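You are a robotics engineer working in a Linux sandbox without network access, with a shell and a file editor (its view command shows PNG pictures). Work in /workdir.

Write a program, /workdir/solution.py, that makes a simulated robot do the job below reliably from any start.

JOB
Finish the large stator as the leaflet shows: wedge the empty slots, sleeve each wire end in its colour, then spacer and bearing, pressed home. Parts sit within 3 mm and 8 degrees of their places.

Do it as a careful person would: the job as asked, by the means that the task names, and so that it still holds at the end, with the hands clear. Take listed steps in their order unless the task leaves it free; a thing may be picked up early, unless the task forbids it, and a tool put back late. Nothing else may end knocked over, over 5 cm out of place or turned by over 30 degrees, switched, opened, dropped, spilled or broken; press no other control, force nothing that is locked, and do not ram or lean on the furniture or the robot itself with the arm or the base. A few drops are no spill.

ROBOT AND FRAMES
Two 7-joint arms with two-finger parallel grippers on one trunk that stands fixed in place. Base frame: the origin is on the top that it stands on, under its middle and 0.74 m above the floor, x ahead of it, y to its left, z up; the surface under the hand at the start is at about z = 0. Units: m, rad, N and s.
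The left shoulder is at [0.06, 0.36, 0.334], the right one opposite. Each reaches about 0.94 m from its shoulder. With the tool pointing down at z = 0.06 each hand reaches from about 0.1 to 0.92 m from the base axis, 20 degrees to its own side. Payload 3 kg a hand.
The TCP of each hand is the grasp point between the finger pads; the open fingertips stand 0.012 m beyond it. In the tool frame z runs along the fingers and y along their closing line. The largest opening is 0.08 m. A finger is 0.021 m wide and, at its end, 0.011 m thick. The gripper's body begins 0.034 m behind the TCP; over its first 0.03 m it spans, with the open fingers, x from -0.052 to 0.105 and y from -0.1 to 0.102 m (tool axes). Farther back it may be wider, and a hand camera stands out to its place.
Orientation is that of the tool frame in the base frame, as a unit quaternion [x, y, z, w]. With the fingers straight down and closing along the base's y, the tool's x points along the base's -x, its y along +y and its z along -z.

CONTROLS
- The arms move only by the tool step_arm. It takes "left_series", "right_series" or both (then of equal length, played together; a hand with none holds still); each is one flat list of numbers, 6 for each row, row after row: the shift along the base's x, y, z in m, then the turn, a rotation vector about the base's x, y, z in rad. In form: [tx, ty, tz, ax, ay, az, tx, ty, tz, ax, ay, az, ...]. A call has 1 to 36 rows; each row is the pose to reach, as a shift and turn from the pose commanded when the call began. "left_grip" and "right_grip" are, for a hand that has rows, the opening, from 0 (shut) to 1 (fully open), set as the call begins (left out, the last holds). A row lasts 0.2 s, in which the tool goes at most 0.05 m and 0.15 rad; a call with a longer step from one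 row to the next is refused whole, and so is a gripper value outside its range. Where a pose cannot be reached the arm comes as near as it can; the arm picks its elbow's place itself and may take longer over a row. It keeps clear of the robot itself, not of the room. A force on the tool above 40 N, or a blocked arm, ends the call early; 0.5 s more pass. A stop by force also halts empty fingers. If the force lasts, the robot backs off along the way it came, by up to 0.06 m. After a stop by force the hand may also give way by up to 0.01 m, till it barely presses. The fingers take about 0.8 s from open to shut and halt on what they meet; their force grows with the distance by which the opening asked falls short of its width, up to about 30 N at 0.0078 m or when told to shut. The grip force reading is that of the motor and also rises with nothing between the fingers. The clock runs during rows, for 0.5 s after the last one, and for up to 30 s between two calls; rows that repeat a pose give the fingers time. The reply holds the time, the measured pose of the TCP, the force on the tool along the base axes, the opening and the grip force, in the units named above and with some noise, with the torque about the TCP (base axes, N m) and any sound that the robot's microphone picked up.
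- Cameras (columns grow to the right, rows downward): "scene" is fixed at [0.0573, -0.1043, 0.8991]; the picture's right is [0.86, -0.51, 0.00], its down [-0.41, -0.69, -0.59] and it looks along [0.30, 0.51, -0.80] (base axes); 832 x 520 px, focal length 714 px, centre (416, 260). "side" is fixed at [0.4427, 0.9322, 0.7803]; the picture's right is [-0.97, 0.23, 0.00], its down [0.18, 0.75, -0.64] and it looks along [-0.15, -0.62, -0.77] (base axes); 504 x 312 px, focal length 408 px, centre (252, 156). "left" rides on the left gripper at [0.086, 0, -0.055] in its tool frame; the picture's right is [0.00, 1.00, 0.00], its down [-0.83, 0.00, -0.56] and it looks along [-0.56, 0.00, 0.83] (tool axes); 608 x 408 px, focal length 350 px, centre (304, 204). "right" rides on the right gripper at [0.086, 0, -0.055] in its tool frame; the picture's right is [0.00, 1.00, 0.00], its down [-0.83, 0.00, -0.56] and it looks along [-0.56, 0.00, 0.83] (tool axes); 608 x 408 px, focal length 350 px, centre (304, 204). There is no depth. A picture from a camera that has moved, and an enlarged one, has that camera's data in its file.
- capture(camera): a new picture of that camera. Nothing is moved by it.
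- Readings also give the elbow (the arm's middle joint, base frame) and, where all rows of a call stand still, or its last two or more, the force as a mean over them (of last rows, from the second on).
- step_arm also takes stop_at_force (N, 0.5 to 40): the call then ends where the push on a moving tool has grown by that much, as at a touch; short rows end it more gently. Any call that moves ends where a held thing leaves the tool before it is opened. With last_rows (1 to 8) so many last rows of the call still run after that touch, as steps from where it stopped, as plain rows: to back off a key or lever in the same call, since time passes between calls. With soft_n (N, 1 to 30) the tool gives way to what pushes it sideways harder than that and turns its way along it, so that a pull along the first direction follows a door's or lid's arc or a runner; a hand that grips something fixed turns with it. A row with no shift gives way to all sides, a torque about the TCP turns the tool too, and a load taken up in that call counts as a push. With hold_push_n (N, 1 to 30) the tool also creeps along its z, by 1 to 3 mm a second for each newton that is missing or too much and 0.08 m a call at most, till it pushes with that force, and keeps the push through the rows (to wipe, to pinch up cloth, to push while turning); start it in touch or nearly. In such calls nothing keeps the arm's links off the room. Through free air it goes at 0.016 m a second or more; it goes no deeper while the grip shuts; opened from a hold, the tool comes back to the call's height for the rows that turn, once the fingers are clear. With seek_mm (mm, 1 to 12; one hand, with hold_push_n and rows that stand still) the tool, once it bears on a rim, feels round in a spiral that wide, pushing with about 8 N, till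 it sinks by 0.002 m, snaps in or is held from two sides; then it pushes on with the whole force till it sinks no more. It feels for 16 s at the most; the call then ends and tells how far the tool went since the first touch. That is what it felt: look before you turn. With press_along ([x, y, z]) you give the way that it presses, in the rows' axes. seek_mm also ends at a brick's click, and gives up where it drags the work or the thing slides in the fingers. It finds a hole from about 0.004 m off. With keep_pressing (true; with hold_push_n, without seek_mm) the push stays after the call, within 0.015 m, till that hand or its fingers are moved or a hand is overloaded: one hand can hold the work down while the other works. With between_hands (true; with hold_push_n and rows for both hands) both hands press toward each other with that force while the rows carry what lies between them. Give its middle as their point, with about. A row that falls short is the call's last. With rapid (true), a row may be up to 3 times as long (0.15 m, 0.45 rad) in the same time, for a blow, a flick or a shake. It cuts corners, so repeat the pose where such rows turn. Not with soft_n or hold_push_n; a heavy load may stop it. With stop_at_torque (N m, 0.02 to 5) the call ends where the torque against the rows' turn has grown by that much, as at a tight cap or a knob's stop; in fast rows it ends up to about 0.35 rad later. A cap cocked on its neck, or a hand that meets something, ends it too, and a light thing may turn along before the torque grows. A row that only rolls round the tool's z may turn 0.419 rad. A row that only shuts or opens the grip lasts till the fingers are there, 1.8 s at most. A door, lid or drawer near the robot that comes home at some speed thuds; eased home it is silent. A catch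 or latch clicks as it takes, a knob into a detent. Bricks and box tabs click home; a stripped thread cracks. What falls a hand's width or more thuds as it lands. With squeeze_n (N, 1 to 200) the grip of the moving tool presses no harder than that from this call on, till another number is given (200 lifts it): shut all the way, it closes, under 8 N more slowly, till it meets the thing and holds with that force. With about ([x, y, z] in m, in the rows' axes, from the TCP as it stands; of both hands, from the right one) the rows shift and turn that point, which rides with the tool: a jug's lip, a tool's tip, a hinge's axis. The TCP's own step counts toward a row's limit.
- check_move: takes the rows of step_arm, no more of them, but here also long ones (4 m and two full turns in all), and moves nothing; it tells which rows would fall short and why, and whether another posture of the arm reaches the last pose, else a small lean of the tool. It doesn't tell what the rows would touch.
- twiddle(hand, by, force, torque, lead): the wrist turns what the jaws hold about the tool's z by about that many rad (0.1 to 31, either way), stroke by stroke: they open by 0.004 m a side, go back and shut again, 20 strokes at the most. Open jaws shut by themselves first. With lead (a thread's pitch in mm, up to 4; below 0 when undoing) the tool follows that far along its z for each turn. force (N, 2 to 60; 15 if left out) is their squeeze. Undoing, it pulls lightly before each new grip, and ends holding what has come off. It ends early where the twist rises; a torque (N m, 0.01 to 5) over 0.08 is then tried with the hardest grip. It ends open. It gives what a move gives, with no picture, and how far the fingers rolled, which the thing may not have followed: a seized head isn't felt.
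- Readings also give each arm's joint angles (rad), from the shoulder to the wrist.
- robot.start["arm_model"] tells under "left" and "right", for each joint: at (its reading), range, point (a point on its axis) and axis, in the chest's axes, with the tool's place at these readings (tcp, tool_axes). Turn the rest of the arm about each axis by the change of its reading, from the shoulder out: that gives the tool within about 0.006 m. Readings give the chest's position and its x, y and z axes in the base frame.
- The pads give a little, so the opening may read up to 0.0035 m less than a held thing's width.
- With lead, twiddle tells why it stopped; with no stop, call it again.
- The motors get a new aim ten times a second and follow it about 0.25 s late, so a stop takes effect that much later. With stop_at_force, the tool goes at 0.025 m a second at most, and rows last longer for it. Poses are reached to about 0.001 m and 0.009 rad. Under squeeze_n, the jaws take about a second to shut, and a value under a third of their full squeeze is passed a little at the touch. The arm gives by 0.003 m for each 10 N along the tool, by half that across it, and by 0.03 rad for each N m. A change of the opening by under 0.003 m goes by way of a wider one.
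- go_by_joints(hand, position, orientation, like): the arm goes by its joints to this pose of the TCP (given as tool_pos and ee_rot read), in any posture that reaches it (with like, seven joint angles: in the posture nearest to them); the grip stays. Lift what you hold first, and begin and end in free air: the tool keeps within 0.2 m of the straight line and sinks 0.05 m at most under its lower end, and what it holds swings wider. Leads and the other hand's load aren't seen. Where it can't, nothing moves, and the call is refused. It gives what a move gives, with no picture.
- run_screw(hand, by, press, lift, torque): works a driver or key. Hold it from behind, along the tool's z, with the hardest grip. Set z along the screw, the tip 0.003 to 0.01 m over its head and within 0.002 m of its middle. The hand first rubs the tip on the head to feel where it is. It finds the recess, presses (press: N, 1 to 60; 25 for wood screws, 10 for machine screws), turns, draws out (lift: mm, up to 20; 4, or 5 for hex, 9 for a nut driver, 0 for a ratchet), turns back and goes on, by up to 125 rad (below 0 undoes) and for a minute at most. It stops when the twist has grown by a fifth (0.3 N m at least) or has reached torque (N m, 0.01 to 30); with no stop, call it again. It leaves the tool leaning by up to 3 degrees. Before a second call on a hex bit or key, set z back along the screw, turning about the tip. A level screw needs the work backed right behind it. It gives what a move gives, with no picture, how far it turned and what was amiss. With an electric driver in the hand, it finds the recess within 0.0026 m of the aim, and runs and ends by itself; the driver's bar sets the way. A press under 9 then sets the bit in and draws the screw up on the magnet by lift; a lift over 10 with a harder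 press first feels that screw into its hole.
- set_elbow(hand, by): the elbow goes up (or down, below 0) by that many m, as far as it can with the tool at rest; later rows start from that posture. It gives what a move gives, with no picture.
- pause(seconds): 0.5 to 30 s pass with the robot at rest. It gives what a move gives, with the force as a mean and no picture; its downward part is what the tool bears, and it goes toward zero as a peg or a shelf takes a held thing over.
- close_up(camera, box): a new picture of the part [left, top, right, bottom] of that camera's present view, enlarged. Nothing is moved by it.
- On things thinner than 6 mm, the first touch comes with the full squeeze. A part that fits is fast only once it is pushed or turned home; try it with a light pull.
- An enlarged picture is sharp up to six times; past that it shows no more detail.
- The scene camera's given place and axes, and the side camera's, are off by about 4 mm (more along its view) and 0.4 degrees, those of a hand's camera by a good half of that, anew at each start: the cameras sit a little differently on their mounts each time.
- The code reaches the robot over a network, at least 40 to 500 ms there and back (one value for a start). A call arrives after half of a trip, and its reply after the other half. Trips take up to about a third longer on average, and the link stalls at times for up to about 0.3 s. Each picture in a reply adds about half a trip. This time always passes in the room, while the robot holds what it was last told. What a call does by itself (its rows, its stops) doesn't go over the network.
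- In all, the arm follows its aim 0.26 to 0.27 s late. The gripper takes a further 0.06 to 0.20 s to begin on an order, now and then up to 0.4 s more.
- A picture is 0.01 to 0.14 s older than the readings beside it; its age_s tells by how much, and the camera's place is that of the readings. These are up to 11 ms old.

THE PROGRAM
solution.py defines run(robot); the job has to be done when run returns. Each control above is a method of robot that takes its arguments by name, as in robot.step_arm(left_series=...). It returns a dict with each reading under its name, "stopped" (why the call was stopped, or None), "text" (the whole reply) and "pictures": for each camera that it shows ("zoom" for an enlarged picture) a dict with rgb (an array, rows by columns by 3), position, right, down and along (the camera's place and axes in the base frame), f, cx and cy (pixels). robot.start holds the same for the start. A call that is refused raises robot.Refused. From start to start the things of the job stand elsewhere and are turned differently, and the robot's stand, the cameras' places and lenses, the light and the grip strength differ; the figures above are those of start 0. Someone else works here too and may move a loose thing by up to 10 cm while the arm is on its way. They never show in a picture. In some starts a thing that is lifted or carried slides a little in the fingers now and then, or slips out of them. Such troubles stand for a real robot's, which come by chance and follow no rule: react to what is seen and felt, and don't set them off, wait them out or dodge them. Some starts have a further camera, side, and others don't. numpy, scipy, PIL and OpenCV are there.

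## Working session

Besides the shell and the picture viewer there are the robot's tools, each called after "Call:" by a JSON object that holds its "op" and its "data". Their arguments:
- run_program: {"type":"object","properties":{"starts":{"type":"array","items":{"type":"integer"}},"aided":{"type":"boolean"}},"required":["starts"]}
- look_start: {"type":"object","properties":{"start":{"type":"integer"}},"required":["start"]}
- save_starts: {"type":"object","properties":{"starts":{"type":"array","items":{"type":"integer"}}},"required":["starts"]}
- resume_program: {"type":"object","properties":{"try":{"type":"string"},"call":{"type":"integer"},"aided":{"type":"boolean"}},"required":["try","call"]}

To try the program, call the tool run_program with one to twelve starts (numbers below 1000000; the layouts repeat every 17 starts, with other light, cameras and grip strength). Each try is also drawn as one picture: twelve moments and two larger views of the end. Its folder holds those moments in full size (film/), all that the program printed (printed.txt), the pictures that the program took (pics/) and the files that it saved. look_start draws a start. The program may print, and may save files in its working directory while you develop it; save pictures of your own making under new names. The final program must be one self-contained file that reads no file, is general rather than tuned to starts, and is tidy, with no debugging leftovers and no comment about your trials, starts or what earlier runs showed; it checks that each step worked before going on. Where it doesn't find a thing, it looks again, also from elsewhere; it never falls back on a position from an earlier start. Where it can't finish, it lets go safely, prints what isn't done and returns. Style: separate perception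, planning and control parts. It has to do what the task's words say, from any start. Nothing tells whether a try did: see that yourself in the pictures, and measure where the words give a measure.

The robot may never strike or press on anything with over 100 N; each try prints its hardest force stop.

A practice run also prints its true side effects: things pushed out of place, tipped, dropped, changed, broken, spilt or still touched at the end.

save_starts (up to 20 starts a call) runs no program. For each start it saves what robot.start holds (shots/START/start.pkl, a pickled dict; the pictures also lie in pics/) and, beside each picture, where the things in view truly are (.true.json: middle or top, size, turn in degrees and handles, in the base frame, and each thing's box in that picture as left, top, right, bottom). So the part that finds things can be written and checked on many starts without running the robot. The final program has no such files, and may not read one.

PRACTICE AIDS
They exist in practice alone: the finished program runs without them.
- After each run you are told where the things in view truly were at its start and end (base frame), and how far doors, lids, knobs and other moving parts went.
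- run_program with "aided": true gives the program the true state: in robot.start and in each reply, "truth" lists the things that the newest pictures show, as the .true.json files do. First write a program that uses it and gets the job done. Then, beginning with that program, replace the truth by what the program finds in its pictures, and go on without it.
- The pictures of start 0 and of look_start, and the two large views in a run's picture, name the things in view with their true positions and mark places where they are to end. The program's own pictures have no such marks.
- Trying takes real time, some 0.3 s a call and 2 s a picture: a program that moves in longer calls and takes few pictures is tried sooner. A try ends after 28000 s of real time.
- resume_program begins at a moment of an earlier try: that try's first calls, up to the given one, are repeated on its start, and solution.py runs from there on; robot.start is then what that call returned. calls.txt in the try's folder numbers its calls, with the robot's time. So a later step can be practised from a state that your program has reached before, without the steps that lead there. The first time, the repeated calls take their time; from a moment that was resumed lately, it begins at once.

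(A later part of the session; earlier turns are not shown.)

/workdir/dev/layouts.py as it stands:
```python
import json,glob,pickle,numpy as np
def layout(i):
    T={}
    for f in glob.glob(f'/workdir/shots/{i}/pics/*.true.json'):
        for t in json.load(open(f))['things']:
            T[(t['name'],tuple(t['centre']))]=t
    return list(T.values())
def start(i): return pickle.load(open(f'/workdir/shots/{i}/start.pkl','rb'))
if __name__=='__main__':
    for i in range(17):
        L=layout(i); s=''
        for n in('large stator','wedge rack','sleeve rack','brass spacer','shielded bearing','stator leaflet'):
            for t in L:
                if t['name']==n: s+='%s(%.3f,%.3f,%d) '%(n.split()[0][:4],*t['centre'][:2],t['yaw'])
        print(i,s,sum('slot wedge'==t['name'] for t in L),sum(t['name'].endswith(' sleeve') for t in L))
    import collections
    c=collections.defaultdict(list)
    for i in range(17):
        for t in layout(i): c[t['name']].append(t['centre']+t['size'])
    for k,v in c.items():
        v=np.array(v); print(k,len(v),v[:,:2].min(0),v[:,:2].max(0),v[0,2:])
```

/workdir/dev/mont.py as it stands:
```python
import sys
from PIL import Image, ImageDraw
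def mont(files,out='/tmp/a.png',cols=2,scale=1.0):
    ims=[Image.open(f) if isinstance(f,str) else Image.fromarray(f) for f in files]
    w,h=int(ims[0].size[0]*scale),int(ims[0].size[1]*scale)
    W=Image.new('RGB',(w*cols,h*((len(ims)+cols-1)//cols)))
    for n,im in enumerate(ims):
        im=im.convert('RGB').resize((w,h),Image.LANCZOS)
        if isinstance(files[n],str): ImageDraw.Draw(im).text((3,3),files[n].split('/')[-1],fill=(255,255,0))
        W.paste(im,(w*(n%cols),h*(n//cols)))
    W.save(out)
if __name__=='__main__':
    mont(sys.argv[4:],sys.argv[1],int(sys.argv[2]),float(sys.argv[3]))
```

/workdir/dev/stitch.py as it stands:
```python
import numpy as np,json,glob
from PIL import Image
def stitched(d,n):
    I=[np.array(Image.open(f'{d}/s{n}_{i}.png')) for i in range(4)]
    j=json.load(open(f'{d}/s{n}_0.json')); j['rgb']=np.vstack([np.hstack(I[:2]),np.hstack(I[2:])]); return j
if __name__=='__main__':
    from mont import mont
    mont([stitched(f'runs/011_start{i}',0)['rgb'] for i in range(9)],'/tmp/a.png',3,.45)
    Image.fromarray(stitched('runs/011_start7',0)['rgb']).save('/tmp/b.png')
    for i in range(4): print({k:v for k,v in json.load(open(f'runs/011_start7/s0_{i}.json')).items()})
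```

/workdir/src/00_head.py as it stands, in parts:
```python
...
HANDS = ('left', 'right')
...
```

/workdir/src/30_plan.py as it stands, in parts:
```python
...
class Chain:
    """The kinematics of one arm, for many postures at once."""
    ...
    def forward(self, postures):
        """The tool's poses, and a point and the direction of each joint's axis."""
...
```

```bash
cd /workdir; cat src/30_plan.py; cat src/40_control.py
```

```text
# ==========================================================================
# Planning: kinematics, free room, and the choice of hand, grasp and posture
# ==========================================================================

DOWN = pose(axes=np.diag([-1.0, 1.0, -1.0]))
FULL_OPENING = 0.08
TRAVEL_HEIGHT = 0.18        # of the TCP between strokes
SHORT_STROKE = 0.05
APPROACH, LETTING_GO = 10 * MM, 6 * MM      # by how much the fingers then stand wider than the part
TALLEST = 0.28              # allowed for where the table has not been searched
FINGERTIP, FINGERTIP_FLAT = 12 * MM, 6.5 * MM
YAWS = np.arange(0, 360, 10) * DEG
TILTS = np.array([0, 7, -7, 14, -14, 21, -21, 30, -30, 40, -40]) * DEG
ELBOW_SWINGS = (0.0, 0.7, -0.7, 1.5, -1.5)
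LEAST_ROOM = 0.3            # of the margin wished for

# Low and high corners in the tool frame: body, block, plug, camera rod, camera, camera's back, wrist.
HAND_BODY = np.array([((-33, -103, -110), (33, 101, -34)), ((-54, -19, -85), (-30, 19, -45)),
                      ((-54, -45, -85), (-30, -19, -53)), ((30, -18, -75), (75, 18, -51)),
                      ((75, -14, -75), (106, 14, -49)), ((30, -20, -110), (112, 20, -62)),
                      ((-45, -45, -170), (45, 100, -110))]) * MM


def hand_boxes(opening, load=0.0):
    """The hand's body, its fingers at this opening, and a part that hangs this far below the TCP."""
    gape, boxes = opening / 2 / MM, []
    for side in (-1, 1):
        for half, thick, back, front in ((6.5, 11, 8, 12), (10.5, 11, -8, 8), (10.5, 27, -40, -8)):
            ys = sorted((side * gape, side * (gape + thick)))
            boxes.append(((-half, ys[0], back), (half, ys[1], front)))
    if load:
        boxes.append(((-20, -16, 0), (20, 16, load / MM)))
    return np.concatenate([HAND_BODY, np.array(boxes) * MM])


class Chain:
    """The kinematics of one arm, for many postures at once."""

    def __init__(self, start, hand):
        model = start['arm_model'][hand]
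        chest = pose(start['chest position'], np.array(start['chest axes']).T)
        self.zero = np.array(model['at'])
        self.low, self.high = np.array(model['range']).T
        self.points = carried(chest, np.array(model['point']))
        self.axes = np.array(model['axis']) @ chest[:3, :3].T
        self.axes /= np.linalg.norm(self.axes, axis=1, keepdims=True)
        self.tool = chest @ pose(model['tcp'], Rotation.from_matrix(np.array(model['tool_axes']).T).as_matrix())

    def forward(self, postures):
        """The tool's poses, and a point and the direction of each joint's axis."""
        link = np.tile(np.eye(4), (len(postures), 1, 1))
        points, axes = np.empty((2, len(postures), 7, 3))
        for j, (point, axis) in enumerate(zip(self.points, self.axes)):
            points[:, j], axes[:, j] = link[:, :3, :3] @ point + link[:, :3, 3], link[:, :3, :3] @ axis
            cross, angle = np.cross(np.eye(3), axis), (postures[:, j] - self.zero[j])[:, None, None]
            link[:, :3, :3] = link[:, :3, :3] @ (np.eye(3) + np.sin(angle) * cross + (1 - np.cos(angle)) * (cross @ cross))
            link[:, :3, 3] = points[:, j] - link[:, :3, :3] @ point
        return link @ self.tool, points, axes

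    def inverse(self, goals, postures, steps):
        """Postures near the given ones for these tool poses, and whether each got there."""
        for _ in range(steps):
            tools, points, axes = self.forward(postures)
            error = np.c_[goals[:, :3, 3] - tools[:, :3, 3], 0.3 * rotation_between(tools, goals)]
            slopes = np.concatenate([np.cross(axes, tools[:, None, :3, 3] - points), 0.3 * axes], 2)
            slopes *= np.clip(self.slack(postures) / 0.15, 0.2, 1)[..., None] ** 0.5
            step = (slopes @ np.linalg.solve(slopes.transpose(0, 2, 1) @ slopes + 1e-4 * np.eye(6), error[..., None]))[..., 0]
            step *= np.clip(self.slack(postures) / 0.15, 0.2, 1) ** 0.5
            step /= np.maximum(1, np.abs(step).max(1, keepdims=True) / 0.5)
            postures = np.clip(postures + step, self.low + 0.012, self.high - 0.012)
        return postures, np.linalg.norm(error, axis=1) < MM

    def slack(self, postures):
        return np.minimum(postures - self.low, self.high - postures)

    def seeds(self, goals):
        """For each goal, first guesses with the elbow swung to several sides."""
        hand = np.sign(self.axes[0, 2])
        offset = goals[:, :2, 3] - 0.2 * goals[:, :2, 2] - self.points[0, :2]
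        heading = hand * np.arctan2(offset[:, 1], offset[:, 0])
        roll = heading - hand * np.arctan2(-goals[:, 1, 0], -goals[:, 0, 0])
        middle = (self.low[6] + self.high[6]) / 2
        seeds = np.tile([0, -0.3, 0, 2.5, 0, 0.9, 0], (len(goals), len(ELBOW_SWINGS), 1))
        seeds[..., 0], seeds[..., 2] = heading[:, None] - np.array(ELBOW_SWINGS), np.array(ELBOW_SWINGS) * hand
        seeds[..., 6] = ((roll - middle + np.pi) % (2 * np.pi) - np.pi + middle)[:, None]
        return np.clip(seeds.reshape(-1, 7), self.low + 0.1, self.high - 0.1)

    def spheres(self, postures):
        """Spheres (centre and radius) round the arm from its shoulder to its elbow, and from there to its hand."""
        tools, points, axes = self.forward(postures)

        def along(first, last, radius, count):
            centres = first[:, None] + np.linspace(0, 1, count)[:, None] * (last - first)[:, None]
            return np.concatenate([centres, np.full(centres.shape[:2] + (1,), radius)], 2)

        shoulder, elbow, wrist = points[:, 1], points[:, 3], points[:, 5]
        flange = tools[:, :3, 3] - 0.16 * tools[:, :3, 2]
        upper = [along(shoulder - 0.07 * axes[:, 1], shoulder + 0.07 * axes[:, 1], 0.062, 4),
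                 along(shoulder, points[:, 2], 0.062, 6)]
        middle, beside = (elbow + 2 * wrist) / 3, 0.08 * axes[:, 5]
        lower = [along(elbow, middle, 0.062, 5), along(middle + 0.6 * beside, wrist + beside, 0.05, 3),
                 along(wrist, flange - 0.085 * tools[:, :3, 2], 0.056, 2),
                 along(flange, flange - 0.045 * tools[:, :3, 2], 0.048, 2)]
        return np.concatenate(upper, 1), np.concatenate(lower, 1)

    def foot(self):
        """Spheres round the arm's fixed foot."""
        x, y, _ = self.points[0]
        return np.array([[x + dx, y, z, radius] for dx, z, radius in (
            (0, 0.0, 0.074), (0, 0.04, 0.072), (0, 0.08, 0.064), (0, 0.12, 0.058), (0, 0.16, 0.057), (0, 0.20, 0.057),
            (0, 0.24, 0.06), (0, 0.28, 0.062), (-0.05, 0.02, 0.09), (-0.1, 0.02, 0.08))])


def spheres(points, radius, margin):
    """Obstacles are rows of a centre, a radius and the margin wished for round it."""
    points = np.asarray(points, float).reshape(-1, 3)
    return np.c_[points, np.broadcast_to(radius, len(points)), np.full(len(points), margin)]


def obstacles_of(scene, aim=None):
    """Spheres round all that is known on the table, but for the part, wire or shaft at the aim."""
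    groups = [spheres([(0.02, 0, z) for z in (0.0, 0.04, 0.08)], 0.055, 30 * MM),
              spheres([(-0.01 - 0.1 * z, 0, z) for z in np.arange(0.1, 0.7, 0.04)], 0.04, 30 * MM)]
    if scene.stator is None:
        return np.vstack(groups)
    posts = [spheres(carried(part.pose, grid([0.0], [0.0], -np.arange(0, part.shape.length, 5 * MM))),
                     part.shape.width / 2, 12 * MM) for part in scene.parts if part.shape in (WEDGE, SLEEVE)]
    posts += [spheres(carried(part.pose, arc((0, 0, -5 * MM), part.shape.width / 2 - 5 * MM, 8)[:, :3]), 6 * MM, 12 * MM)
              for part in scene.parts if part.shape in (SPACER, BEARING)]
    for angle in WIRE_ANGLES:
        heights = np.arange(78, 115, 3) * MM
        sleeved = any(seat.shape is SLEEVE and seat.angle == angle for seat in scene.filled)
        posts.append(spheres(carried(scene.stator @ turn(z=angle), grid([SLEEVE.radius], [0.0], heights)),
                             np.where(sleeved & (heights < SLEEVE.home), SLEEVE.width / 2, MM), 7 * MM))
    posts.append(spheres(carried(scene.stator, grid([0.0], [0.0], np.arange(81, 110, 4) * MM)), 6 * MM, 7 * MM))
    groups += [post for post in posts
               if aim is None or np.linalg.norm(post[:, :2].mean(0) - aim[:2, 3]) > 5 * MM]
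    disc = grid(span(60 * MM, 6 * MM), span(60 * MM, 6 * MM), [WINDING_TOP - 4 * MM])
    groups.append(spheres(carried(scene.stator, disc[np.hypot(*disc[:, :2].T) < 56 * MM]), 4 * MM, 3 * MM))
    wall = np.vstack([arc((0, 0, z), STATOR_RADIUS - 6 * MM, 40)[:, :3] for z in np.arange(20, 61, 10) * MM])
    groups.append(spheres(carried(scene.stator, wall), 7 * MM, 8 * MM))
    nest = grid(span(51 * MM, 8.5 * MM), span(68 * MM, 8.5 * MM), [8 * MM])
    groups.append(spheres(carried(scene.stator, nest[np.hypot(*nest[:, :2].T) > 50 * MM]), 8 * MM, 8 * MM))
    for rack in scene.racks:
        board = grid(span(72 * MM, 9 * MM), span(14 * MM, 7 * MM), [RACK_TOP / 2])
        groups.append(spheres(carried(rack, board), RACK_TOP / 2 + MM, 4 * MM))
    if scene.leaflet is not None:
        y, rise = grid(span(LEAFLET_WIDTH / 2 + 0.015, 0.015), np.linspace(0, 1, 21)).T
        face = np.c_[rise * LEAFLET_LEAN + 16 * MM, y, rise * LEAFLET_HEIGHT - 8 * MM]
        groups.append(spheres(carried(scene.leaflet, face), 20 * MM, 16 * MM))
    return np.vstack(groups)


def room_round_boxes(tools, boxes, obstacles):
    """For each tool pose, the least distance of its boxes from an obstacle, in margins."""
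    obstacles = np.broadcast_to(obstacles, (len(tools),) + obstacles.shape[-2:])
    local = ((obstacles[..., :3] - tools[:, None, :3, 3]) @ tools[:, :3, :3]).astype(np.float32)
    distance = np.inf
    for low, high in boxes.astype(np.float32):
        outside = local - np.clip(local, low, high)
        distance = np.minimum(distance, np.einsum('ijk,ijk->ij', outside, outside))
    return ((np.sqrt(distance) - obstacles[..., 3]) / obstacles[..., 4]).min(1, initial=1.0)


@dataclass
class Stroke:
    """A way straight down to a pose: the pose above it, and the posture in which the arm starts there."""
    hand: str
    low: np.ndarray
    high: np.ndarray
    posture: np.ndarray
    cost: float


class Planner:
    def __init__(self, start, scene):
        self.scene = scene
        self.chains = {hand: Chain(start, hand) for hand in HANDS}
        self.feet = np.vstack([chain.foot() for chain in self.chains.values()])

    def floor(self, points):
        """The height that must be kept over these points."""
        if self.scene.leaflet is None:
            return np.full(points.shape[:-1], TALLEST)
        return TALLEST * (np.linalg.norm(points[..., :2] - self.scene.stator[:2, 3], axis=-1) > WORK_RADIUS + 0.1)

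    def hand_room(self, tools, boxes, obstacles, least_margin=MM):
        """Free room round the hand, in margins up to 1, from the things, the arms' feet and the table."""
        obstacles = np.vstack([obstacles, spheres(self.feet[:, :3], self.feet[:, 3], 30 * MM)])
        obstacles[:, 4] = np.maximum(obstacles[:, 4], least_margin)
        obstacles = obstacles[cdist(obstacles[:, :3], tools[:, :3, 3]).min(1) - obstacles[:, 3] < 0.23]
        room = np.concatenate([room_round_boxes(tools[k:k + 200], boxes, obstacles) for k in range(0, len(tools), 200)])
        for k, box in enumerate(boxes):
            corners = grid(*box.T) @ tools[:, :3, :3].transpose(0, 2, 1) + tools[:, None, :3, 3]
            margin = max(least_margin, 12 * MM if k < len(HAND_BODY) else MM)
            room = np.minimum(room, (corners[..., 2] - self.floor(corners)).min(1) / margin)
        return room

    def arm_room(self, hand, postures, obstacles):
        """Free room round the arm's links, and between its hand and its own upper arm."""
        chain, margin = self.chains[hand], 30 * MM
        upper, lower = chain.spheres(postures)
        links = np.concatenate([upper[:, -2:], lower], 1)
        obstacles = np.vstack([obstacles[::5, :4], self.feet])
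        distance = (cdist(links[..., :3].reshape(-1, 3), obstacles[:, :3]) - obstacles[:, 3]).min(1)
        distance = np.minimum(distance.reshape(links.shape[:2]), links[..., 2] - self.floor(links)) - links[..., 3]
        shoulder, wrist = upper[:, :7, None], lower[:, None, -7:]
        own = np.linalg.norm(shoulder[..., :3] - wrist[..., :3], axis=-1) - shoulder[..., 3] - wrist[..., 3]
        upper = np.concatenate([upper, np.full(upper.shape[:2] + (1,), margin)], 2)
        return np.minimum(np.minimum(distance.min(1), own.min((1, 2))) / margin,
                          room_round_boxes(chain.forward(postures)[0], HAND_BODY, upper))

    def strokes(self, hand, lows, opening, now, aim=None, shortest=SHORT_STROKE):
        """The best stroke down to each of these poses that has one, the best of all first."""
        chain, obstacles, boxes = self.chains[hand], obstacles_of(self.scene, aim), hand_boxes(opening)
        lows = np.array(lows)
        room = self.hand_room(lows, boxes, obstacles)
        clear = np.flatnonzero(room > LEAST_ROOM)
        postures, index = chain.seeds(lows[clear]), np.repeat(clear, len(ELBOW_SWINGS))
        room, slack, best = room[index], np.full(len(index), np.inf), {}
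        for rise, onward in ((0.0, 0.0), (0.5, 0.0), (1.0, 0.0), (1.0, 0.5), (1.0, 1.0)):
            if not len(index):
                break
            goals = lows[index]
            goals[:, 2, 3] += rise * shortest
            goals[:, 2, 3] += onward * np.maximum(TRAVEL_HEIGHT - goals[:, 2, 3], 0)
            before = postures
            postures, there = chain.inverse(goals, postures, 12 if rise else 50)
            there &= (np.abs(postures - before).max(1) < 0.7) | (rise == 0)
            room = np.minimum(room, self.arm_room(hand, postures, obstacles))
            stretch = np.linalg.norm(chain.forward(postures)[1][:, 5] - chain.points[1], axis=1)
            slack = np.min([slack, chain.slack(postures).min(1), 8 * (0.72 - stretch)], 0)
            keep = there & (room > LEAST_ROOM)
            postures, goals, index, room, slack = (array[keep] for array in (postures, goals, index, room, slack))
            if rise == 1:
                costs = (4 * (1 - room) + 2 * np.clip(1 - slack / 0.25, 0, 1) ** 2 + 1.5 * (1 - onward)
                         + 0.08 * np.abs(postures - now).sum(1))
                for k, goal, posture, cost in zip(index, goals, postures, costs):
                    if k not in best or cost < best[k].cost:
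                        best[k] = Stroke(hand, lows[k], goal, posture, cost)
        return sorted(best.values(), key=lambda stroke: stroke.cost)

    def route(self, hand, start, goal, boxes):
        """Postures to go through, by straight lines in the joints, or None: the shortest way on a roadmap."""
        chain, obstacles = self.chains[hand], obstacles_of(self.scene)

        def rooms(postures):
            tools = chain.forward(postures)[0]
            return self.hand_room(tools, boxes, obstacles, 20 * MM), self.arm_room(hand, postures, obstacles), tools[:, 2, 3]

        ends = np.array([start, goal])
        end_hand, end_arm, _ = rooms(ends)

        def fit(postures):
            hand_room, arm_room, height = rooms(postures)
            wanted = (end_hand - 0.1 + 2 * cdist(postures, ends, 'chebyshev')).min(1)
            return (hand_room >= np.minimum(wanted, 0.95)) & (arm_room >= min(end_arm.min() - 0.1, 0.6)), height

        def clear(one, other):
            good, height = fit(np.linspace(one, other, int(np.abs(other - one).max() / 0.05) + 3))
            return good.all() and height.min() > min(height[0], height[-1]) - 0.03

        if clear(start, goal):
            return [goal]
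        random = np.random.default_rng(0)
        shares = np.clip(random.uniform(-0.5, 1.5, (500, 1)), 0, 1)
        nodes = start + shares * (goal - start) + random.normal(size=(500, 7)) * random.uniform(0.05, 0.6, (500, 1))
        nodes = np.clip(nodes, chain.low + 0.03, chain.high - 0.03)
        nodes = np.vstack([ends, nodes[fit(nodes)[0]]])
        lengths, checked = cdist(nodes, nodes) + 0.5, set()
        for _ in range(300):
            before = dijkstra(lengths, indices=1, return_predecessors=True)[1]
            path = [0]
            while path[-1] > 1 or len(path) == 1:
                path.append(before[path[-1]])
            if path[-1] != 1:
                break
            for edge in zip(path, path[1:]):
                if edge not in checked and not clear(*nodes[list(edge)]):
                    lengths[edge] = lengths[edge[::-1]] = 0
                    break
                checked.add(edge)
            else:
                return list(nodes[path[1:]])
        return None


@dataclass
class Transfer:
    """How a part gets from one place to another, and how it sits in the tool meanwhile."""
    part: Part
    held: np.ndarray
    width: float
    pick: Stroke
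    place: Stroke
    cost: float


def grasp(shape, tilt):
    """The tool's pose, in the part's frame, when it grips the part leaning about the closing line."""
    rise = max(0.0, FINGERTIP * (np.cos(tilt) - 1) + FINGERTIP_FLAT * abs(np.sin(tilt)))
    return shift(z=shape.hold + rise) @ turn(y=tilt) @ DOWN


def symmetries(shape):
    return np.array([turn(z=yaw) for yaw in ((0, np.pi) if shape is WEDGE else YAWS)])


def plan_transfers(planner, parts, target, postures, active):
    """Ways to take one of these like parts to the target, the best first.

    The active hand and an upright tool are preferred.
    """
    shape, transfers = parts[0].shape, []
    sides = [(shape.width, turn())] + [(shape.thickness, turn(z=np.pi / 2))] * (shape is WEDGE)
    for handicap, hand, tilt in sorted((3 * abs(tilt) + 1.5 * (hand != active), hand, tilt)
                                       for hand in HANDS for tilt in TILTS):
        if transfers and transfers[0].cost < handicap + 1:
            break
        for width, side in sides:
            tool = side @ grasp(shape, tilt)
            tools = symmetries(shape) @ tool
            places = planner.strokes(hand, target @ tools, width + LETTING_GO, postures[hand], target)
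            for part in parts if places else []:
                for pick in planner.strokes(hand, part.pose @ tools, width + APPROACH, postures[hand], part.pose)[:2]:
                    place = min(places, key=lambda stroke: stroke.cost + 0.1 * np.abs(stroke.posture - pick.posture).sum())
                    transfers.append(Transfer(part, np.linalg.inv(tool), width, pick, place,
                                              handicap + pick.cost + place.cost))
        transfers.sort(key=lambda transfer: transfer.cost)
    return transfers


# ==========================================================================
# Control: one arm with its gripper and camera
# ==========================================================================

def floats(values):
    return [float(value) for value in np.ravel(values)]


class Arm:
    def __init__(self, robot, hand, planner):
        self.robot, self.hand, self.planner = robot, hand, planner
        self.reply = robot.start
        self.aim = self.pose
        self.load = 0.0
        self.mount, self.cast = None, np.zeros(2)
        camera = robot.start['pictures'][hand]
        self.view_size = np.array(camera['rgb'].shape[1::-1])
        self.view = dict(camera, rgb=np.zeros((1, 1, 3)))
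        self.camera = np.linalg.inv(pose(self.pose[:3, 3], planner.chains[hand].tool[:3, :3])) @ camera_pose(camera)

    def reading(self, name):
        return np.array(self.reply[f'{self.hand}_{name}'])

    @property
    def pose(self):
        return pose(self.reading('tool_pos'), Rotation.from_quat(self.reading('ee_rot')).as_matrix())

    @property
    def posture(self):
        return self.reading('joint angles')

    @property
    def width(self):
        return float(self.reading('width'))

    def travel(self, posture, goal=None):
        """Go through free air to this posture, or to the tool pose that it stands for."""
        route = self.planner.route(self.hand, self.posture, posture, self.load)
        if route is None:
            raise Setback('no clear way for the arm')
        tools = self.planner.chains[self.hand].forward(np.array(route))[0]
        if goal is not None:
            tools[-1] = goal
        for like, tool in zip(route, tools):
            try:
                self.reply = self.robot.go_by_joints(
                    hand=self.hand, position=floats(tool[:3, 3]), like=floats(like),
                    orientation=floats(Rotation.from_matrix(tool[:3, :3]).as_quat()))
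            except self.robot.Refused as refusal:
                raise Setback(f'the way was refused: {refusal}') from None
            self.aim = self.pose if self.reply['stopped'] else tool
            if self.reply['stopped']:
                raise Setback(f'stopped on the way: {self.reply["stopped"]}')

    def rows(self, goal, step):
        """Rows of step_arm for a straight line from the commanded pose to the goal."""
        move, twist = goal[:3, 3] - self.aim[:3, 3], rotation_between(self.aim, goal)
        count = int(np.clip(np.ceil(max(np.linalg.norm(move) / step, np.linalg.norm(twist) / 0.1)), 1, 30))
        return np.linspace(0, 1, count + 1)[1:, None] * np.r_[move, twist]

    def reaches(self, goal):
        reply = self.robot.check_move(**{f'{self.hand}_series': floats(self.rows(goal, 0.02))})
        return not reply.get(f'{self.hand} hand would fall short')

    def move(self, goal, step=0.02, rest=0, opening=None, force=None):
        """Move in a straight line, then rest for some rows.  Returns why it stopped early, or None."""
        rows = self.rows(goal, step)
        order = {f'{self.hand}_series': floats(np.vstack([rows] + [rows[-1]] * rest))}
        if opening is not None:
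            order[f'{self.hand}_grip'] = float(min(opening / FULL_OPENING, 1))
        if force is not None:
            order['stop_at_force'] = force
        self.reply = self.robot.step_arm(**order)
        stopped = self.reply['stopped'] or ('out of reach' if 'out of reach' in self.reply['text'] else None)
        self.aim = self.pose if stopped else goal
        return stopped

    def at_height(self, z):
        return shift(z=z - self.aim[2, 3]) @ self.aim

    def grip(self, opening):
        return self.move(self.aim, rest=1, opening=opening)

    def settle(self, goal, tolerance=0.45 * MM):
        """Bring the measured TCP over the goal's place."""
        self.move(goal, 4 * MM, rest=1)
        for _ in range(4):
            error = goal[:2, 3] - self.pose[:2, 3]
            if np.linalg.norm(error) < tolerance:
                break
            self.move(shift(*0.6 * error) @ self.aim, rest=1)

    def picture(self, data):
        return Picture(data, np.eye(4) if self.mount is None else self.mount, self.cast)

    def close_up(self, corner, size):
        box = np.round(np.r_[corner, corner + size]).astype(int).tolist()
        return self.robot.close_up(camera=self.hand, box=box)['pictures']['zoom']

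    def look(self, points):
        """A picture enlarged as far as it still holds these points."""
        local = carried(np.linalg.inv(self.pose @ self.camera), np.array(points))
        pixels = [self.view['cx'], self.view['cy']] + self.view['f'] * local[:, :2] / local[:, 2:]
        size = self.view_size * np.clip((np.ptp(pixels, axis=0) / self.view_size).max(), 0.2, 1)
        middle = (pixels.min(0) + pixels.max(0)) / 2
        return self.picture(self.close_up(np.clip(middle - size / 2, 0, self.view_size - size), size))

    def overview(self):
        """The camera's whole view at twice its size, from four enlarged quarters."""
        half = self.view_size // 2
        quarters = [[self.close_up(half * (column, row), half) for column in (0, 1)] for row in (0, 1)]
        rgb = np.vstack([np.hstack([quarter['rgb'] for quarter in row]) for row in quarters])
        picture = self.picture(dict(quarters[0][0], rgb=rgb))
        picture.balance()
        self.cast = picture.cast
        return picture

    def tool_in(self, picture):
        """Where the tool stood when its camera took the picture."""
        return picture.given @ np.linalg.inv(self.camera)
```

```bash
cd /workdir; cat dev/lib.py; echo ------; cat dev/vis0.py; echo ------; cat dev/t_plan.py; echo -----; tail -50 solution.py; ls dev/*.sh; cat shots/0/pics/*scene*.true.json | head -60
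```

```text
import sys,glob,json,time,pickle; sys.path.insert(0,'/workdir/dev')
for _f in sorted(glob.glob('/workdir/src/[0-8]*.py')): exec(compile(open(_f).read(),_f,'exec'))
from PIL import Image
from layouts import layout,start
from stitch import stitched
from mont import mont
np.set_printoptions(suppress=True,precision=3,linewidth=200,legacy='1.25')
def raw(f):
    d=json.load(open(f+'.json')); d['rgb']=np.array(Image.open(f+'.png').convert('RGB')); return d
def draw(pic,X,im=None,col=(0,255,0),r=1):
    if im is None: im=np.clip(pic.rgb,0,255).astype(np.uint8)
    for u in pic.project(X[:,:3]): cv2.circle(im,tuple(int(v) for v in np.round(np.clip(u,-1e4,1e4)*8)),int(8*r),col,-1,cv2.LINE_AA,3)
    return im
def zooms(run): return sorted(f[:-4] for f in glob.glob(f'/workdir/runs/{run}/pics/*_zoom.png'))
def over(run,k=0):
    Z=[raw(f) for f in zooms(run)[k:k+4]]; p=Picture(dict(Z[0],rgb=np.vstack([np.hstack([z['rgb'] for z in Z[:2]]),np.hstack([z['rgb'] for z in Z[2:]])]))); p.balance(); return p
------
MM=1e-3
CAMERA_PLACE=np.array([0.086,0,-0.055])
def turn(yaw):
    c,s=np.cos(yaw),np.sin(yaw); return np.array([[c,-s,0],[s,c,0],[0,0,1.]])
def rotation(v): return Rot.from_rotvec(v).as_matrix()
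class Picture:
    def __init__(self,data,mount=np.zeros(6)):
        self.rgb=np.asarray(data['rgb'])
        self.told_axes=Rot.from_matrix(np.array([data['right'],data['down'],data['along']]).T).as_matrix()
        self.told_place=np.array(data['position'],float)
        self.f=data['f']; self.centre=np.array([data['cx'],data['cy']])-.5
        self.smooth=cv2.GaussianBlur(self.rgb.astype(np.float32),(0,0),0.8)
        self.set_mount(mount)
    def set_mount(self,m):
        self.place=self.told_place+self.told_axes@m[:3]; self.axes=self.told_axes@rotation(m[3:])
    def project(self,X):
        d=(X-self.place)@self.axes
        return self.centre+self.f*d[...,:2]/np.maximum(d[...,2:],1e-3)
    def scale(self,X): return self.f/((X-self.place)@self.axes[:,2])
    def inside(self,u,m=0):
        h,w=self.rgb.shape[:2]
        return (u[...,0]>=m)&(u[...,0]<=w-1-m)&(u[...,1]>=m)&(u[...,1]<=h-1-m)
    def frame(self,X,T):
        u=self.project(X); t=self.project(X+T*1e-4)-u; t/=np.linalg.norm(t,axis=1,keepdims=True)+1e-12
        return u,t,t[:,::-1]*[-1,1]
    def find_edges(self,X,T,reach):
        u,t,n=self.frame(X,T); r=max(2.,reach*np.median(self.scale(X)))
        s=np.arange(-np.ceil(r)-1,np.ceil(r)+1.1,.5); pr=0
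        for o in(-1.5,0,1.5):
            q=(u[:,None]+s[None,:,None]*n[:,None]+o*t[:,None]).astype(np.float32)
            pr=pr+cv2.remap(self.smooth,q[...,0],q[...,1],cv2.INTER_CUBIC)/3
        G=np.linalg.norm(pr[:,2:]-pr[:,:-2],axis=2); j=G.argmax(1)
        ok=self.inside(u,r+3)&(j>0)&(j<G.shape[1]-1)&(G.max(1)>5)
        j=np.clip(j,1,G.shape[1]-2); i=np.arange(len(j)); a,b,d=G[i,j-1],G[i,j],G[i,j+1]
        off=s[j+1]+.25*(a-d)/np.minimum(a-2*b+d,-1e-6)
        return ok,u+off[:,None]*n,n
    def draw(self,X,name=None):
        im=self.rgb.copy()
        for u in self.project(X): cv2.circle(im,tuple(np.round(np.clip(u,-1e4,1e4)*8).astype(int)),8,(0,255,0),-1,cv2.LINE_AA,3)
        if name: Image.fromarray(im).save(name+'.png')
        return im
def line(a,b,n=6):
    a,b=np.array(a,float),np.array(b,float); t=np.linspace(.15,.85,n)[:,None]
    return np.c_[(a+t*(b-a))*MM,np.tile((b-a)/np.linalg.norm(b-a),(n,1))]
def arc(c,r,n=24,a0=0,a1=360):
    a=np.radians(np.linspace(a0,a1,n,endpoint=False))
    return np.c_[(np.array(c)+r*np.c_[np.cos(a),np.sin(a),0*a])*MM,-np.sin(a),np.cos(a),0*a]
def rect(i,o,w,z,n=6): return np.vstack([line((i,-w,z),(i,w,z),n),line((o,-w,z),(o,w,z),n),line((i,w,z),(o,w,z),n//2),line((i,-w,z),(o,-w,z),n//2)])
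def placed(E,R,p): return np.c_[E[:,:3]@R.T+p,E[:,3:]@R.T]
def stator_edges():
    o=[]
    for k in range(12):
        e=[arc((0,0,65),62.5,8,5,28)]
        if k%3==0: e+=[rect(50.58,53.6,6.17,67.95)]+[line((58.5,s*1.46,65),(62,s*1.46,65),3) for s in(-1,1)]
        else: e+=[rect(53.9,57.14,5.8,73.05)]
        o.append(placed(np.vstack(e),turn(np.radians(30*k)),0))
    for k in range(4): o.append(placed(arc((36.02,0,77.55),4.97),turn(np.radians(45+90*k)),0))
    return np.vstack(o)
def fit(pics,model,x,sigma,reaches):
    x0=np.array(x,float); x=x0.copy(); sigma=np.array(sigma,float)
    for reach in reaches:
        found=[]
        for p in pics:
            E=model(x,p); ok,q,n=p.find_edges(E[:,:3],E[:,3:],reach); found.append((ok,q[ok],n[ok]/p.scale(E[ok,:3])[:,None]))
        def gaps(x):
            r=[]
            for p,(ok,q,n) in zip(pics,found):
                E=model(x,p); r.append(((p.project(E[ok,:3])-q)*n).sum(1))
            return np.concatenate(r)
        soft=max(reach/5,0.08*MM)
        r0=gaps(x); J=np.array([(gaps(x+1e-5*e)-r0)/1e-5 for e in np.eye(len(x))]).T; d=np.zeros(len(x))
        for _ in range(8):
            r=r0+J@d; w=1/(1+(r/soft)**2)/(0.2*MM)**2
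            H=J.T@(J*w[:,None])+np.diag(sigma**-2.)
            d-=np.linalg.solve(H,J.T@(w*r)+(x+d-x0)/sigma**2)
        x=x+d
    r=gaps(x)
    return x,np.median(np.abs(r)),np.sqrt(np.diag(np.linalg.inv(H)))
def search(p,E,span,step):
    g=np.arange(-span,span+1e-9,step); off=np.array([(a,b,0) for a in g for b in g])
    gx=cv2.Sobel(p.smooth,-1,1,0)/8; gy=cv2.Sobel(p.smooth,-1,0,1)/8
    J=np.dstack([(gx*gx).sum(2),(gx*gy).sum(2),(gy*gy).sum(2)]); J=cv2.GaussianBlur(J,(0,0),max(.7,step*np.median(p.scale(E[:,:3]))*.4))
    u,t,n=p.frame(E[:,:3],E[:,3:]); U=p.project(E[None,:,:3]+off[:,None]).astype(np.float32)
    j=cv2.remap(J,U[...,0],U[...,1],cv2.INTER_LINEAR)
    al=j[...,0]*n[:,0]**2+2*j[...,1]*n[:,0]*n[:,1]+j[...,2]*n[:,1]**2; tr=j[...,0]+j[...,2]
    s=((2*al-tr)/(tr+60)).mean(1); k=s.argmax(); return off[k],s[k]
def calibrate(pics,C):
    E=stator_edges(); d,s=search(pics[0],placed(E,np.eye(3),C),8*MM,.7*MM)
    # each picture on its own, then together
    def model(x,p):
        p.set_mount(x[4:]); return placed(E,turn(x[3]),x[:3])
    cs=[]
    for p in pics:
        d,s=search(p,placed(E,np.eye(3),C),8*MM,.7*MM); cs.append(C+d)
    def res(x):
        r=[]
        for p,c in zip(pics,cs):
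            p.set_mount(np.zeros(6)); a=p.project(E[::10,:3]+c); m=model(x,p); r.append((p.project(m[::10,:3])-a).ravel())
        return np.r_[np.concatenate(r),x[2]*3e3,x[3]*1e3,x[4:7]*1e3,x[7:]*500]
    from scipy.optimize import least_squares
    x=least_squares(res,np.r_[C,np.zeros(7)],x_scale=1e-3).x
    x,m,sd=fit(pics,model,x,[.01,.01,.001,.02]+[.003]*3+[.005]*3,np.array([2,1.5,1,.7,.5,.4])*MM)
    print('calib',np.round(x*1000,2),'med',round(m*1000,3),'sd',np.round(sd*1000,2))
    return x
------
exec(open('/workdir/dev/lib.py').read())
EXTRA={1:dict(st=(.36,.47),lf=(.598,.408,-88)),12:dict(st=(.36,.47),lf=(.5975,.49,-90))}
def scene_of(i):
    T=layout(i); sc=Scene()
    for t in T:
        c=t['centre']; n=t['name']; f=shift(c[0],c[1])
        if n=='large stator': sc.stator=f
        if n=='stator leaflet': sc.leaflet=f@turn(z=(t['yaw']+90)*DEG)@shift(-.0965)
        if n=='slot wedge': sc.parts.append(Part(WEDGE,'white',f@turn(z=t['yaw']*DEG)@shift(z=.034)))
        if n.endswith(' sleeve'): sc.parts.append(Part(SLEEVE,n.split()[0],f@turn(z=t['yaw']*DEG)@shift(z=.046)))
        if n=='brass spacer': sc.parts.append(Part(SPACER,'brass',f@shift(z=.012)))
        if n=='shielded bearing': sc.parts.append(Part(BEARING,'steel',f@shift(z=.010)))
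    for sh in(WEDGE,SLEEVE):
        P=[p for p in sc.parts if p.shape is sh]; m=np.mean([p.pose[:3,3] for p in P],0); sc.racks.append(pose([m[0],m[1],0],P[0].pose[:3,:3]))
    if i in EXTRA:
        sc.stator=shift(*EXTRA[i]['st']); l=EXTRA[i]['lf']; sc.leaflet=shift(*l[:2])@turn(z=(l[2]+90)*DEG)@shift(-.0965)
    return sc
def desc(s):
    R=s.low[:3,:3]; return '%4.0f/%3.0f'%(np.arctan2(-R[0,1],R[1,1])/DEG,-np.arcsin(R[2,0])/DEG)
if __name__=='__main__':
  for i in map(int,sys.argv[1:]):
    sc=scene_of(i); st=start(i); pl=Planner(st,sc); t=time.time()
    seats=[Seat(WEDGE,'white',a*DEG) for a in(180,0,90,270)]+[Seat(SLEEVE,c,a) for c,a in zip(SLEEVE_COLOURS,WIRE_ANGLES)]+[Seat(SPACER,'brass',0),Seat(BEARING,'steel',0)]
    q={h:np.array([0,-.7,0,2.5,0,1.2,0]) for h in HANDS}; act='left'; s=''
    for seat in seats:
        P=[p for p in sc.parts if p.colour==seat.colour]
        if not P: continue
        tr=plan_transfers(pl,P,seat.pose(sc.stator,seat.shape.release),q,act); sc.filled.append(seat)
        if not tr: s+=' %s:NONE'%seat.colour; sc.parts.remove(P[0]); continue
        b=tr[0]; act=b.pick.hand; r1=pl.route(act,q[act],b.pick.posture,hand_boxes(b.width+.01)); sc.parts.remove(b.part); r2=pl.route(act,b.pick.posture,b.place.posture,hand_boxes(b.width,seat.shape.length+seat.shape.hold)); q[act]=b.place.posture
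        s+=' %s:%s%s%s %.1f %s%s%s'%(seat.colour[:3],act[0].upper(),desc(b.pick).split('/')[1].strip(),'t' if b.width<.004 else '',b.cost,len(r1 or []),len(r2 or []),'s'*int(b.pick.high[2,3]<.17)+'S'*int(b.place.high[2,3]<.17))
    print(i,s,'%.0fs'%(time.time()-t))
-----
    def settle(self, goal, tolerance=0.45 * MM):
        """Bring the measured TCP over the goal's place."""
        self.move(goal, 4 * MM, rest=1)
        for _ in range(4):
            error = goal[:2, 3] - self.pose[:2, 3]
            if np.linalg.norm(error) < tolerance:
                break
            self.move(shift(*0.6 * error) @ self.aim, rest=1)

    def picture(self, data):
        return Picture(data, np.eye(4) if self.mount is None else self.mount, self.cast)

    def close_up(self, corner, size):
        box = np.round(np.r_[corner, corner + size]).astype(int).tolist()
        return self.robot.close_up(camera=self.hand, box=box)['pictures']['zoom']

    def look(self, points):
        """A picture enlarged as far as it still holds these points."""
        local = carried(np.linalg.inv(self.pose @ self.camera), np.array(points))
        pixels = [self.view['cx'], self.view['cy']] + self.view['f'] * local[:, :2] / local[:, 2:]
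        size = self.view_size * np.clip((np.ptp(pixels, axis=0) / self.view_size).max(), 0.2, 1)
        middle = (pixels.min(0) + pixels.max(0)) / 2
        return self.picture(self.close_up(np.clip(middle - size / 2, 0, self.view_size - size), size))

    def overview(self):
        """The camera's whole view at twice its size, from four enlarged quarters."""
        half = self.view_size // 2
        quarters = [[self.close_up(half * (column, row), half) for column in (0, 1)] for row in (0, 1)]
        rgb = np.vstack([np.hstack([quarter['rgb'] for quarter in row]) for row in quarters])
        picture = self.picture(dict(quarters[0][0], rgb=rgb))
        picture.balance()
        self.cast = picture.cast
        return picture

    def tool_in(self, picture):
        """Where the tool stood when its camera took the picture."""
        return picture.given @ np.linalg.inv(self.camera)


import json
from PIL import Image
def run(robot):
    sc=Scene(); pl=Planner(robot.start,sc); L=Arm(robot,'left',pl); R=Arm(robot,'right',pl)
    for a in(L,R): a.move(a.at_height(.42),.04)
    R.travel(np.array([0,-.9,0,2.5,0,1.4,0]))
    cam=pose([.385,.25,.55],[[0,1,0],[1,0,0],[0,0,-1]])
    s=pl.ranked('left',[cam@np.linalg.inv(L.camera)],.08,L.posture)[0]
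    L.travel(s.posture,s.high); L.move(L.aim,rest=1)
    p=L.overview(); st=find_stator(p); lf=find_leaflet(p,st); racks,parts=read_overview(p,st)
    print('RES',st[:2,3],(lf@shift(.0965))[:2,3],np.arctan2(lf[1,0],lf[0,0])/DEG-90,len(parts))
{"time_s": 0.0, "things": [{"name": "red sleeve", "centre": [0.407, 0.211, 0.03], "size": [0.007, 0.007, 0.032], "yaw": -78.0, "tilt": 0, "foot_top_z": [0.014, 0.046], "box": [521, 368, 528, 383]}, {"name": "yellow sleeve", "centre": [0.424, 0.133, 0.03], "size": [0.007, 0.007, 0.032], "yaw": -78.0, "tilt": 0, "foot_top_z": [0.014, 0.046], "box": [566, 408, 575, 423]}, {"name": "blue sleeve", "centre": [0.398, 0.25, 0.03], "size": [0.007, 0.007, 0.032], "yaw": -78.0, "tilt": 0, "foot_top_z": [0.014, 0.046], "box": [499, 349, 506, 364]}, {"name": "black sleeve", "centre": [0.415, 0.172, 0.03], "size": [0.007, 0.007, 0.032], "yaw": -78.0, "tilt": 0, "foot_top_z": [0.014, 0.046], "box": [543, 387, 551, 402]}, {"name": "slot wedge", "centre": [0.414, 0.618, 0.02], "size": [0.003, 0.011, 0.028], "yaw": -110.0, "tilt": 0, "foot_top_z": [0.006, 0.034], "box": [380, 181, 387, 190]}, {"name": "slot wedge", "centre": [0.4, 0.581, 0.02], "size": [0.003, 0.011, 0.028], "yaw": -110.0, "tilt": 0, "foot_top_z": [0.006, 0.034], "box": [383, 198, 391, 208]}, {"name": "slot wedge", "centre": [0.386, 0.543, 0.02], "size": [0.003, 0.011, 0.028], "yaw": -110.0, "tilt": 0, "foot_top_z": [0.006, 0.034], "box": [387, 217, 395, 227]}, {"name": "slot wedge", "centre": [0.373, 0.506, 0.02], "size": [0.003, 0.011, 0.028], "yaw": -110.0, "tilt": 0, "foot_top_z": [0.006, 0.034], "box": [391, 236, 399, 246]}, {"name": "brass spacer", "centre": [0.215, 0.593, 0.006], "size": [0.022, 0.022, 0.012], "yaw": 100.0, "tilt": 0, "foot_top_z": [0.0, 0.012], "box": [274, 244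, 289, 259]}, {"name": "shielded bearing", "centre": [0.463, 0.315, 0.005], "size": [0.032, 0.032, 0.01], "yaw": -26.0, "tilt": 0, "foot_top_z": [0.0, 0.01], "box": [501, 301, 523, 322]}, {"name": "large stator", "centre": [0.36, 0.37, 0.061], "size": [0.125, 0.125, 0.108], "yaw": -90.0, "tilt": 0, "foot_top_z": [0.007, 0.115], "box": [390, 251, 478, 336]}, {"name": "wedge rack", "centre": [0.393, 0.562, 0.008], "size": [0.16, 0.044, 0.016], "yaw": -110.0, "tilt": 0, "foot_top_z": [0.0, 0.016], "box": [369, 179, 412, 263]}, {"name": "upper motor cover", "centre": [0.415, -0.055, 0.021], "size": [0.165, 0.168, 0.042], "yaw": -70.0, "tilt": 0, "foot_top_z": [0.0, 0.042], "box": [591, 484, 712, 520]}, {"name": "cover screw", "centre": [0.505, -0.235, 0.041], "size": [0.009, 0.009, 0.016], "yaw": -90.0, "tilt": 0, "foot_top_z": [0.033, 0.049]}, {"name": "stator leaflet", "centre": [0.641, 0.367, 0.133], "size": [0.42, 0.193, 0.265], "yaw": -89.0, "tilt": 0, "foot_top_z": [0.0, 0.265], "box": [462, 21, 750, 368]}, {"name": "ceiling fan motor leaflet", "centre": [0.637, -0.28, 0.133], "size": [0.42, 0.193, 0.265], "yaw": -90.0, "tilt": 0, "foot_top_z": [0.0, 0.265], "box": [743, 441, 832, 520]}]}ls: cannot access 'dev/*.sh': No such file or directory
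```

View /workdir/start0/pics/000_scene.png

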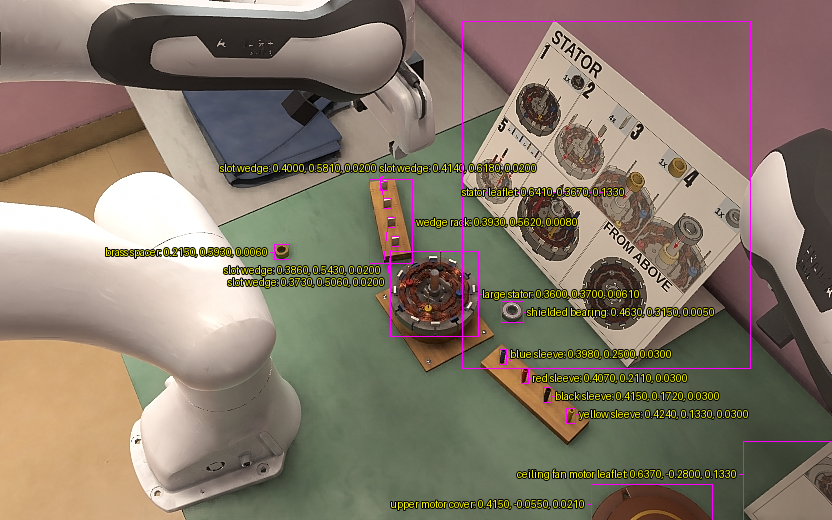

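```bash
cd /workdir; cat dev/layouts.py; python3 - <<'E'
exec(open('/workdir/dev/lib.py').read())
for i in range(17):
    T=layout(i); s=start(i)
    print(i,[t['foot_top_z'] for t in T if t['name'] in('large stator','brass spacer')],np.array(s['left_tool_pos']),np.array(s['right_tool_pos']),np.array(s['left_ee_rot']),s['chest position'],list(s['pictures']))
ch=Chain(start(0),'left'); print(ch.low,ch.high)
for h in HANDS:
  ch=Chain(start(0),h)
  for q0 in(0,-.6,-1.2):
    t,p,a=ch.forward(np.array([[q0,-.9,0,2.5,0,1.4,0]])); print(h,q0,t[0,:3,3],t[0,:3,2],p[0,3])
E
```

```text
import json,glob,pickle,numpy as np
def layout(i):
    T={}
    for f in glob.glob(f'/workdir/shots/{i}/pics/*.true.json'):
        for t in json.load(open(f))['things']:
            T[(t['name'],tuple(t['centre']))]=t
    return list(T.values())
def start(i): return pickle.load(open(f'/workdir/shots/{i}/start.pkl','rb'))
if __name__=='__main__':
    for i in range(17):
        L=layout(i); s=''
        for n in('large stator','wedge rack','sleeve rack','brass spacer','shielded bearing','stator leaflet'):
            for t in L:
                if t['name']==n: s+='%s(%.3f,%.3f,%d) '%(n.split()[0][:4],*t['centre'][:2],t['yaw'])
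        print(i,s,sum('slot wedge'==t['name'] for t in L),sum(t['name'].endswith(' sleeve') for t in L))
    import collections
    c=collections.defaultdict(list)
    for i in range(17):
        for t in layout(i): c[t['name']].append(t['centre']+t['size'])
    for k,v in c.items():
        v=np.array(v); print(k,len(v),v[:,:2].min(0),v[:,:2].max(0),v[0,2:])
0 [[0.0, 0.012], [0.007, 0.115]] [0.336 0.463 0.323] [0.546 0.003 0.347] [0. 1. 0. 0.] [0.0, -0.0001, 0.3341] ['scene', 'right', 'left', 'side']
1 [[0.0, 0.012]] [0.069 0.78  0.391] [0.57  0.046 0.338] [0. 1. 0. 0.] [-0.0, 0.0001, 0.334] ['scene', 'right', 'left', 'side']
2 [[0.0, 0.012], [0.007, 0.115]] [0.35  0.436 0.393] [0.556 0.069 0.346] [0. 1. 0. 0.] [0.0002, -0.0001, 0.3341] ['scene', 'right', 'left', 'side']
3 [[0.0, 0.012], [0.007, 0.115]] [0.434 0.49  0.321] [0.551 0.095 0.305] [0. 1. 0. 0.] [-0.0, -0.0001, 0.3342] ['scene', 'right', 'left', 'side']
4 [[0.0, 0.012], [0.007, 0.115]] [0.315 0.424 0.338] [0.549 0.107 0.373] [0. 1. 0. 0.] [-0.0001, -0.0, 0.3339] ['scene', 'right', 'left', 'side']
5 [[0.0, 0.012], [0.007, 0.115]] [0.417 0.539 0.354] [0.558 0.049 0.372] [0. 1. 0. 0.] [0.0001, 0.0001, 0.3341] ['scene', 'right', 'left', 'side']
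6 [[0.0, 0.012], [0.007, 0.115]] [0.353 0.452 0.342] [0.519 0.023 0.287] [0. 1. 0. 0.] [0.0001, -0.0002, 0.334] ['scene', 'right', 'left', 'side']
7 [[0.0, 0.012], [0.007, 0.115]] [0.392 0.504 0.367] [0.555 0.071 0.377] [0. 1. 0. 0.] [-0.0001, 0.0002, 0.3341] ['scene', 'right', 'left', 'side']
8 [[0.0, 0.012], [0.007, 0.115]] [0.377 0.55  0.328] [0.484 0.032 0.37 ] [0. 1. 0. 0.] [0.0, 0.0001, 0.3341] ['scene', 'right', 'left', 'side']
9 [[0.0, 0.012], [0.007, 0.115]] [0.374 0.492 0.313] [0.538 0.073 0.375] [0. 1. 0. 0.] [-0.0, 0.0, 0.334] ['scene', 'right', 'left', 'side']
10 [[0.0, 0.012], [0.007, 0.115]] [0.415 0.528 0.292] [0.613 0.062 0.302] [0. 1. 0. 0.] [0.0, 0.0001, 0.334] ['scene', 'right', 'left', 'side']
11 [[0.0, 0.012], [0.007, 0.115]] [0.402 0.422 0.294] [0.484 0.034 0.354] [0. 1. 0. 0.] [-0.0, -0.0001, 0.334] ['scene', 'right', 'left', 'side']
12 [[0.0, 0.012]] [0.069 0.78  0.297] [0.564 0.043 0.316] [0. 1. 0. 0.] [0.0, -0.0001, 0.3339] ['scene', 'right', 'left', 'side']
13 [[0.0, 0.012], [0.007, 0.115]] [0.409 0.548 0.344] [0.557 0.058 0.356] [0. 1. 0. 0.] [0.0001, -0.0001, 0.3342] ['scene', 'right', 'left', 'side']
14 [[0.0, 0.012], [0.007, 0.115]] [0.471 0.497 0.397] [0.479 0.073 0.387] [0. 1. 0. 0.] [-0.0, -0.0001, 0.3339] ['scene', 'right', 'left', 'side']
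15 [[0.0, 0.012], [0.007, 0.115]] [0.3   0.441 0.384] [0.629 0.003 0.29 ] [0. 1. 0. 0.] [0.0001, 0.0001, 0.334] ['scene', 'right', 'left', 'side']
16 [[0.0, 0.012], [0.007, 0.115]] [0.331 0.394 0.39 ] [0.518 0.064 0.354] [0. 1. 0. 0.] [-0.0001, 0.0002, 0.334] ['scene', 'right', 'left', 'side']
[-2.862 -1.728 -2.862  0.105 -2.862 -0.576 -3.648] [2.862 1.728 2.862 3.037 2.862 3.124 2.077]
left 0 [0.366 0.36  0.474] [ 0.141 -0.    -0.99 ] [-0.136  0.36   0.595]
left -0.6 [0.313 0.533 0.474] [ 0.116  0.08  -0.99 ] [-0.102  0.249  0.595]
left -1.2 [0.171 0.645 0.474] [ 0.051  0.132 -0.99 ] [-0.011  0.177  0.595]
right 0 [ 0.366 -0.36   0.474] [ 0.141  0.    -0.99 ] [-0.136 -0.36   0.595]
right -0.6 [ 0.313 -0.533  0.474] [ 0.116 -0.08  -0.99 ] [-0.102 -0.249  0.595]
right -1.2 [ 0.171 -0.646  0.474] [ 0.051 -0.131 -0.99 ] [-0.011 -0.177  0.595]
```

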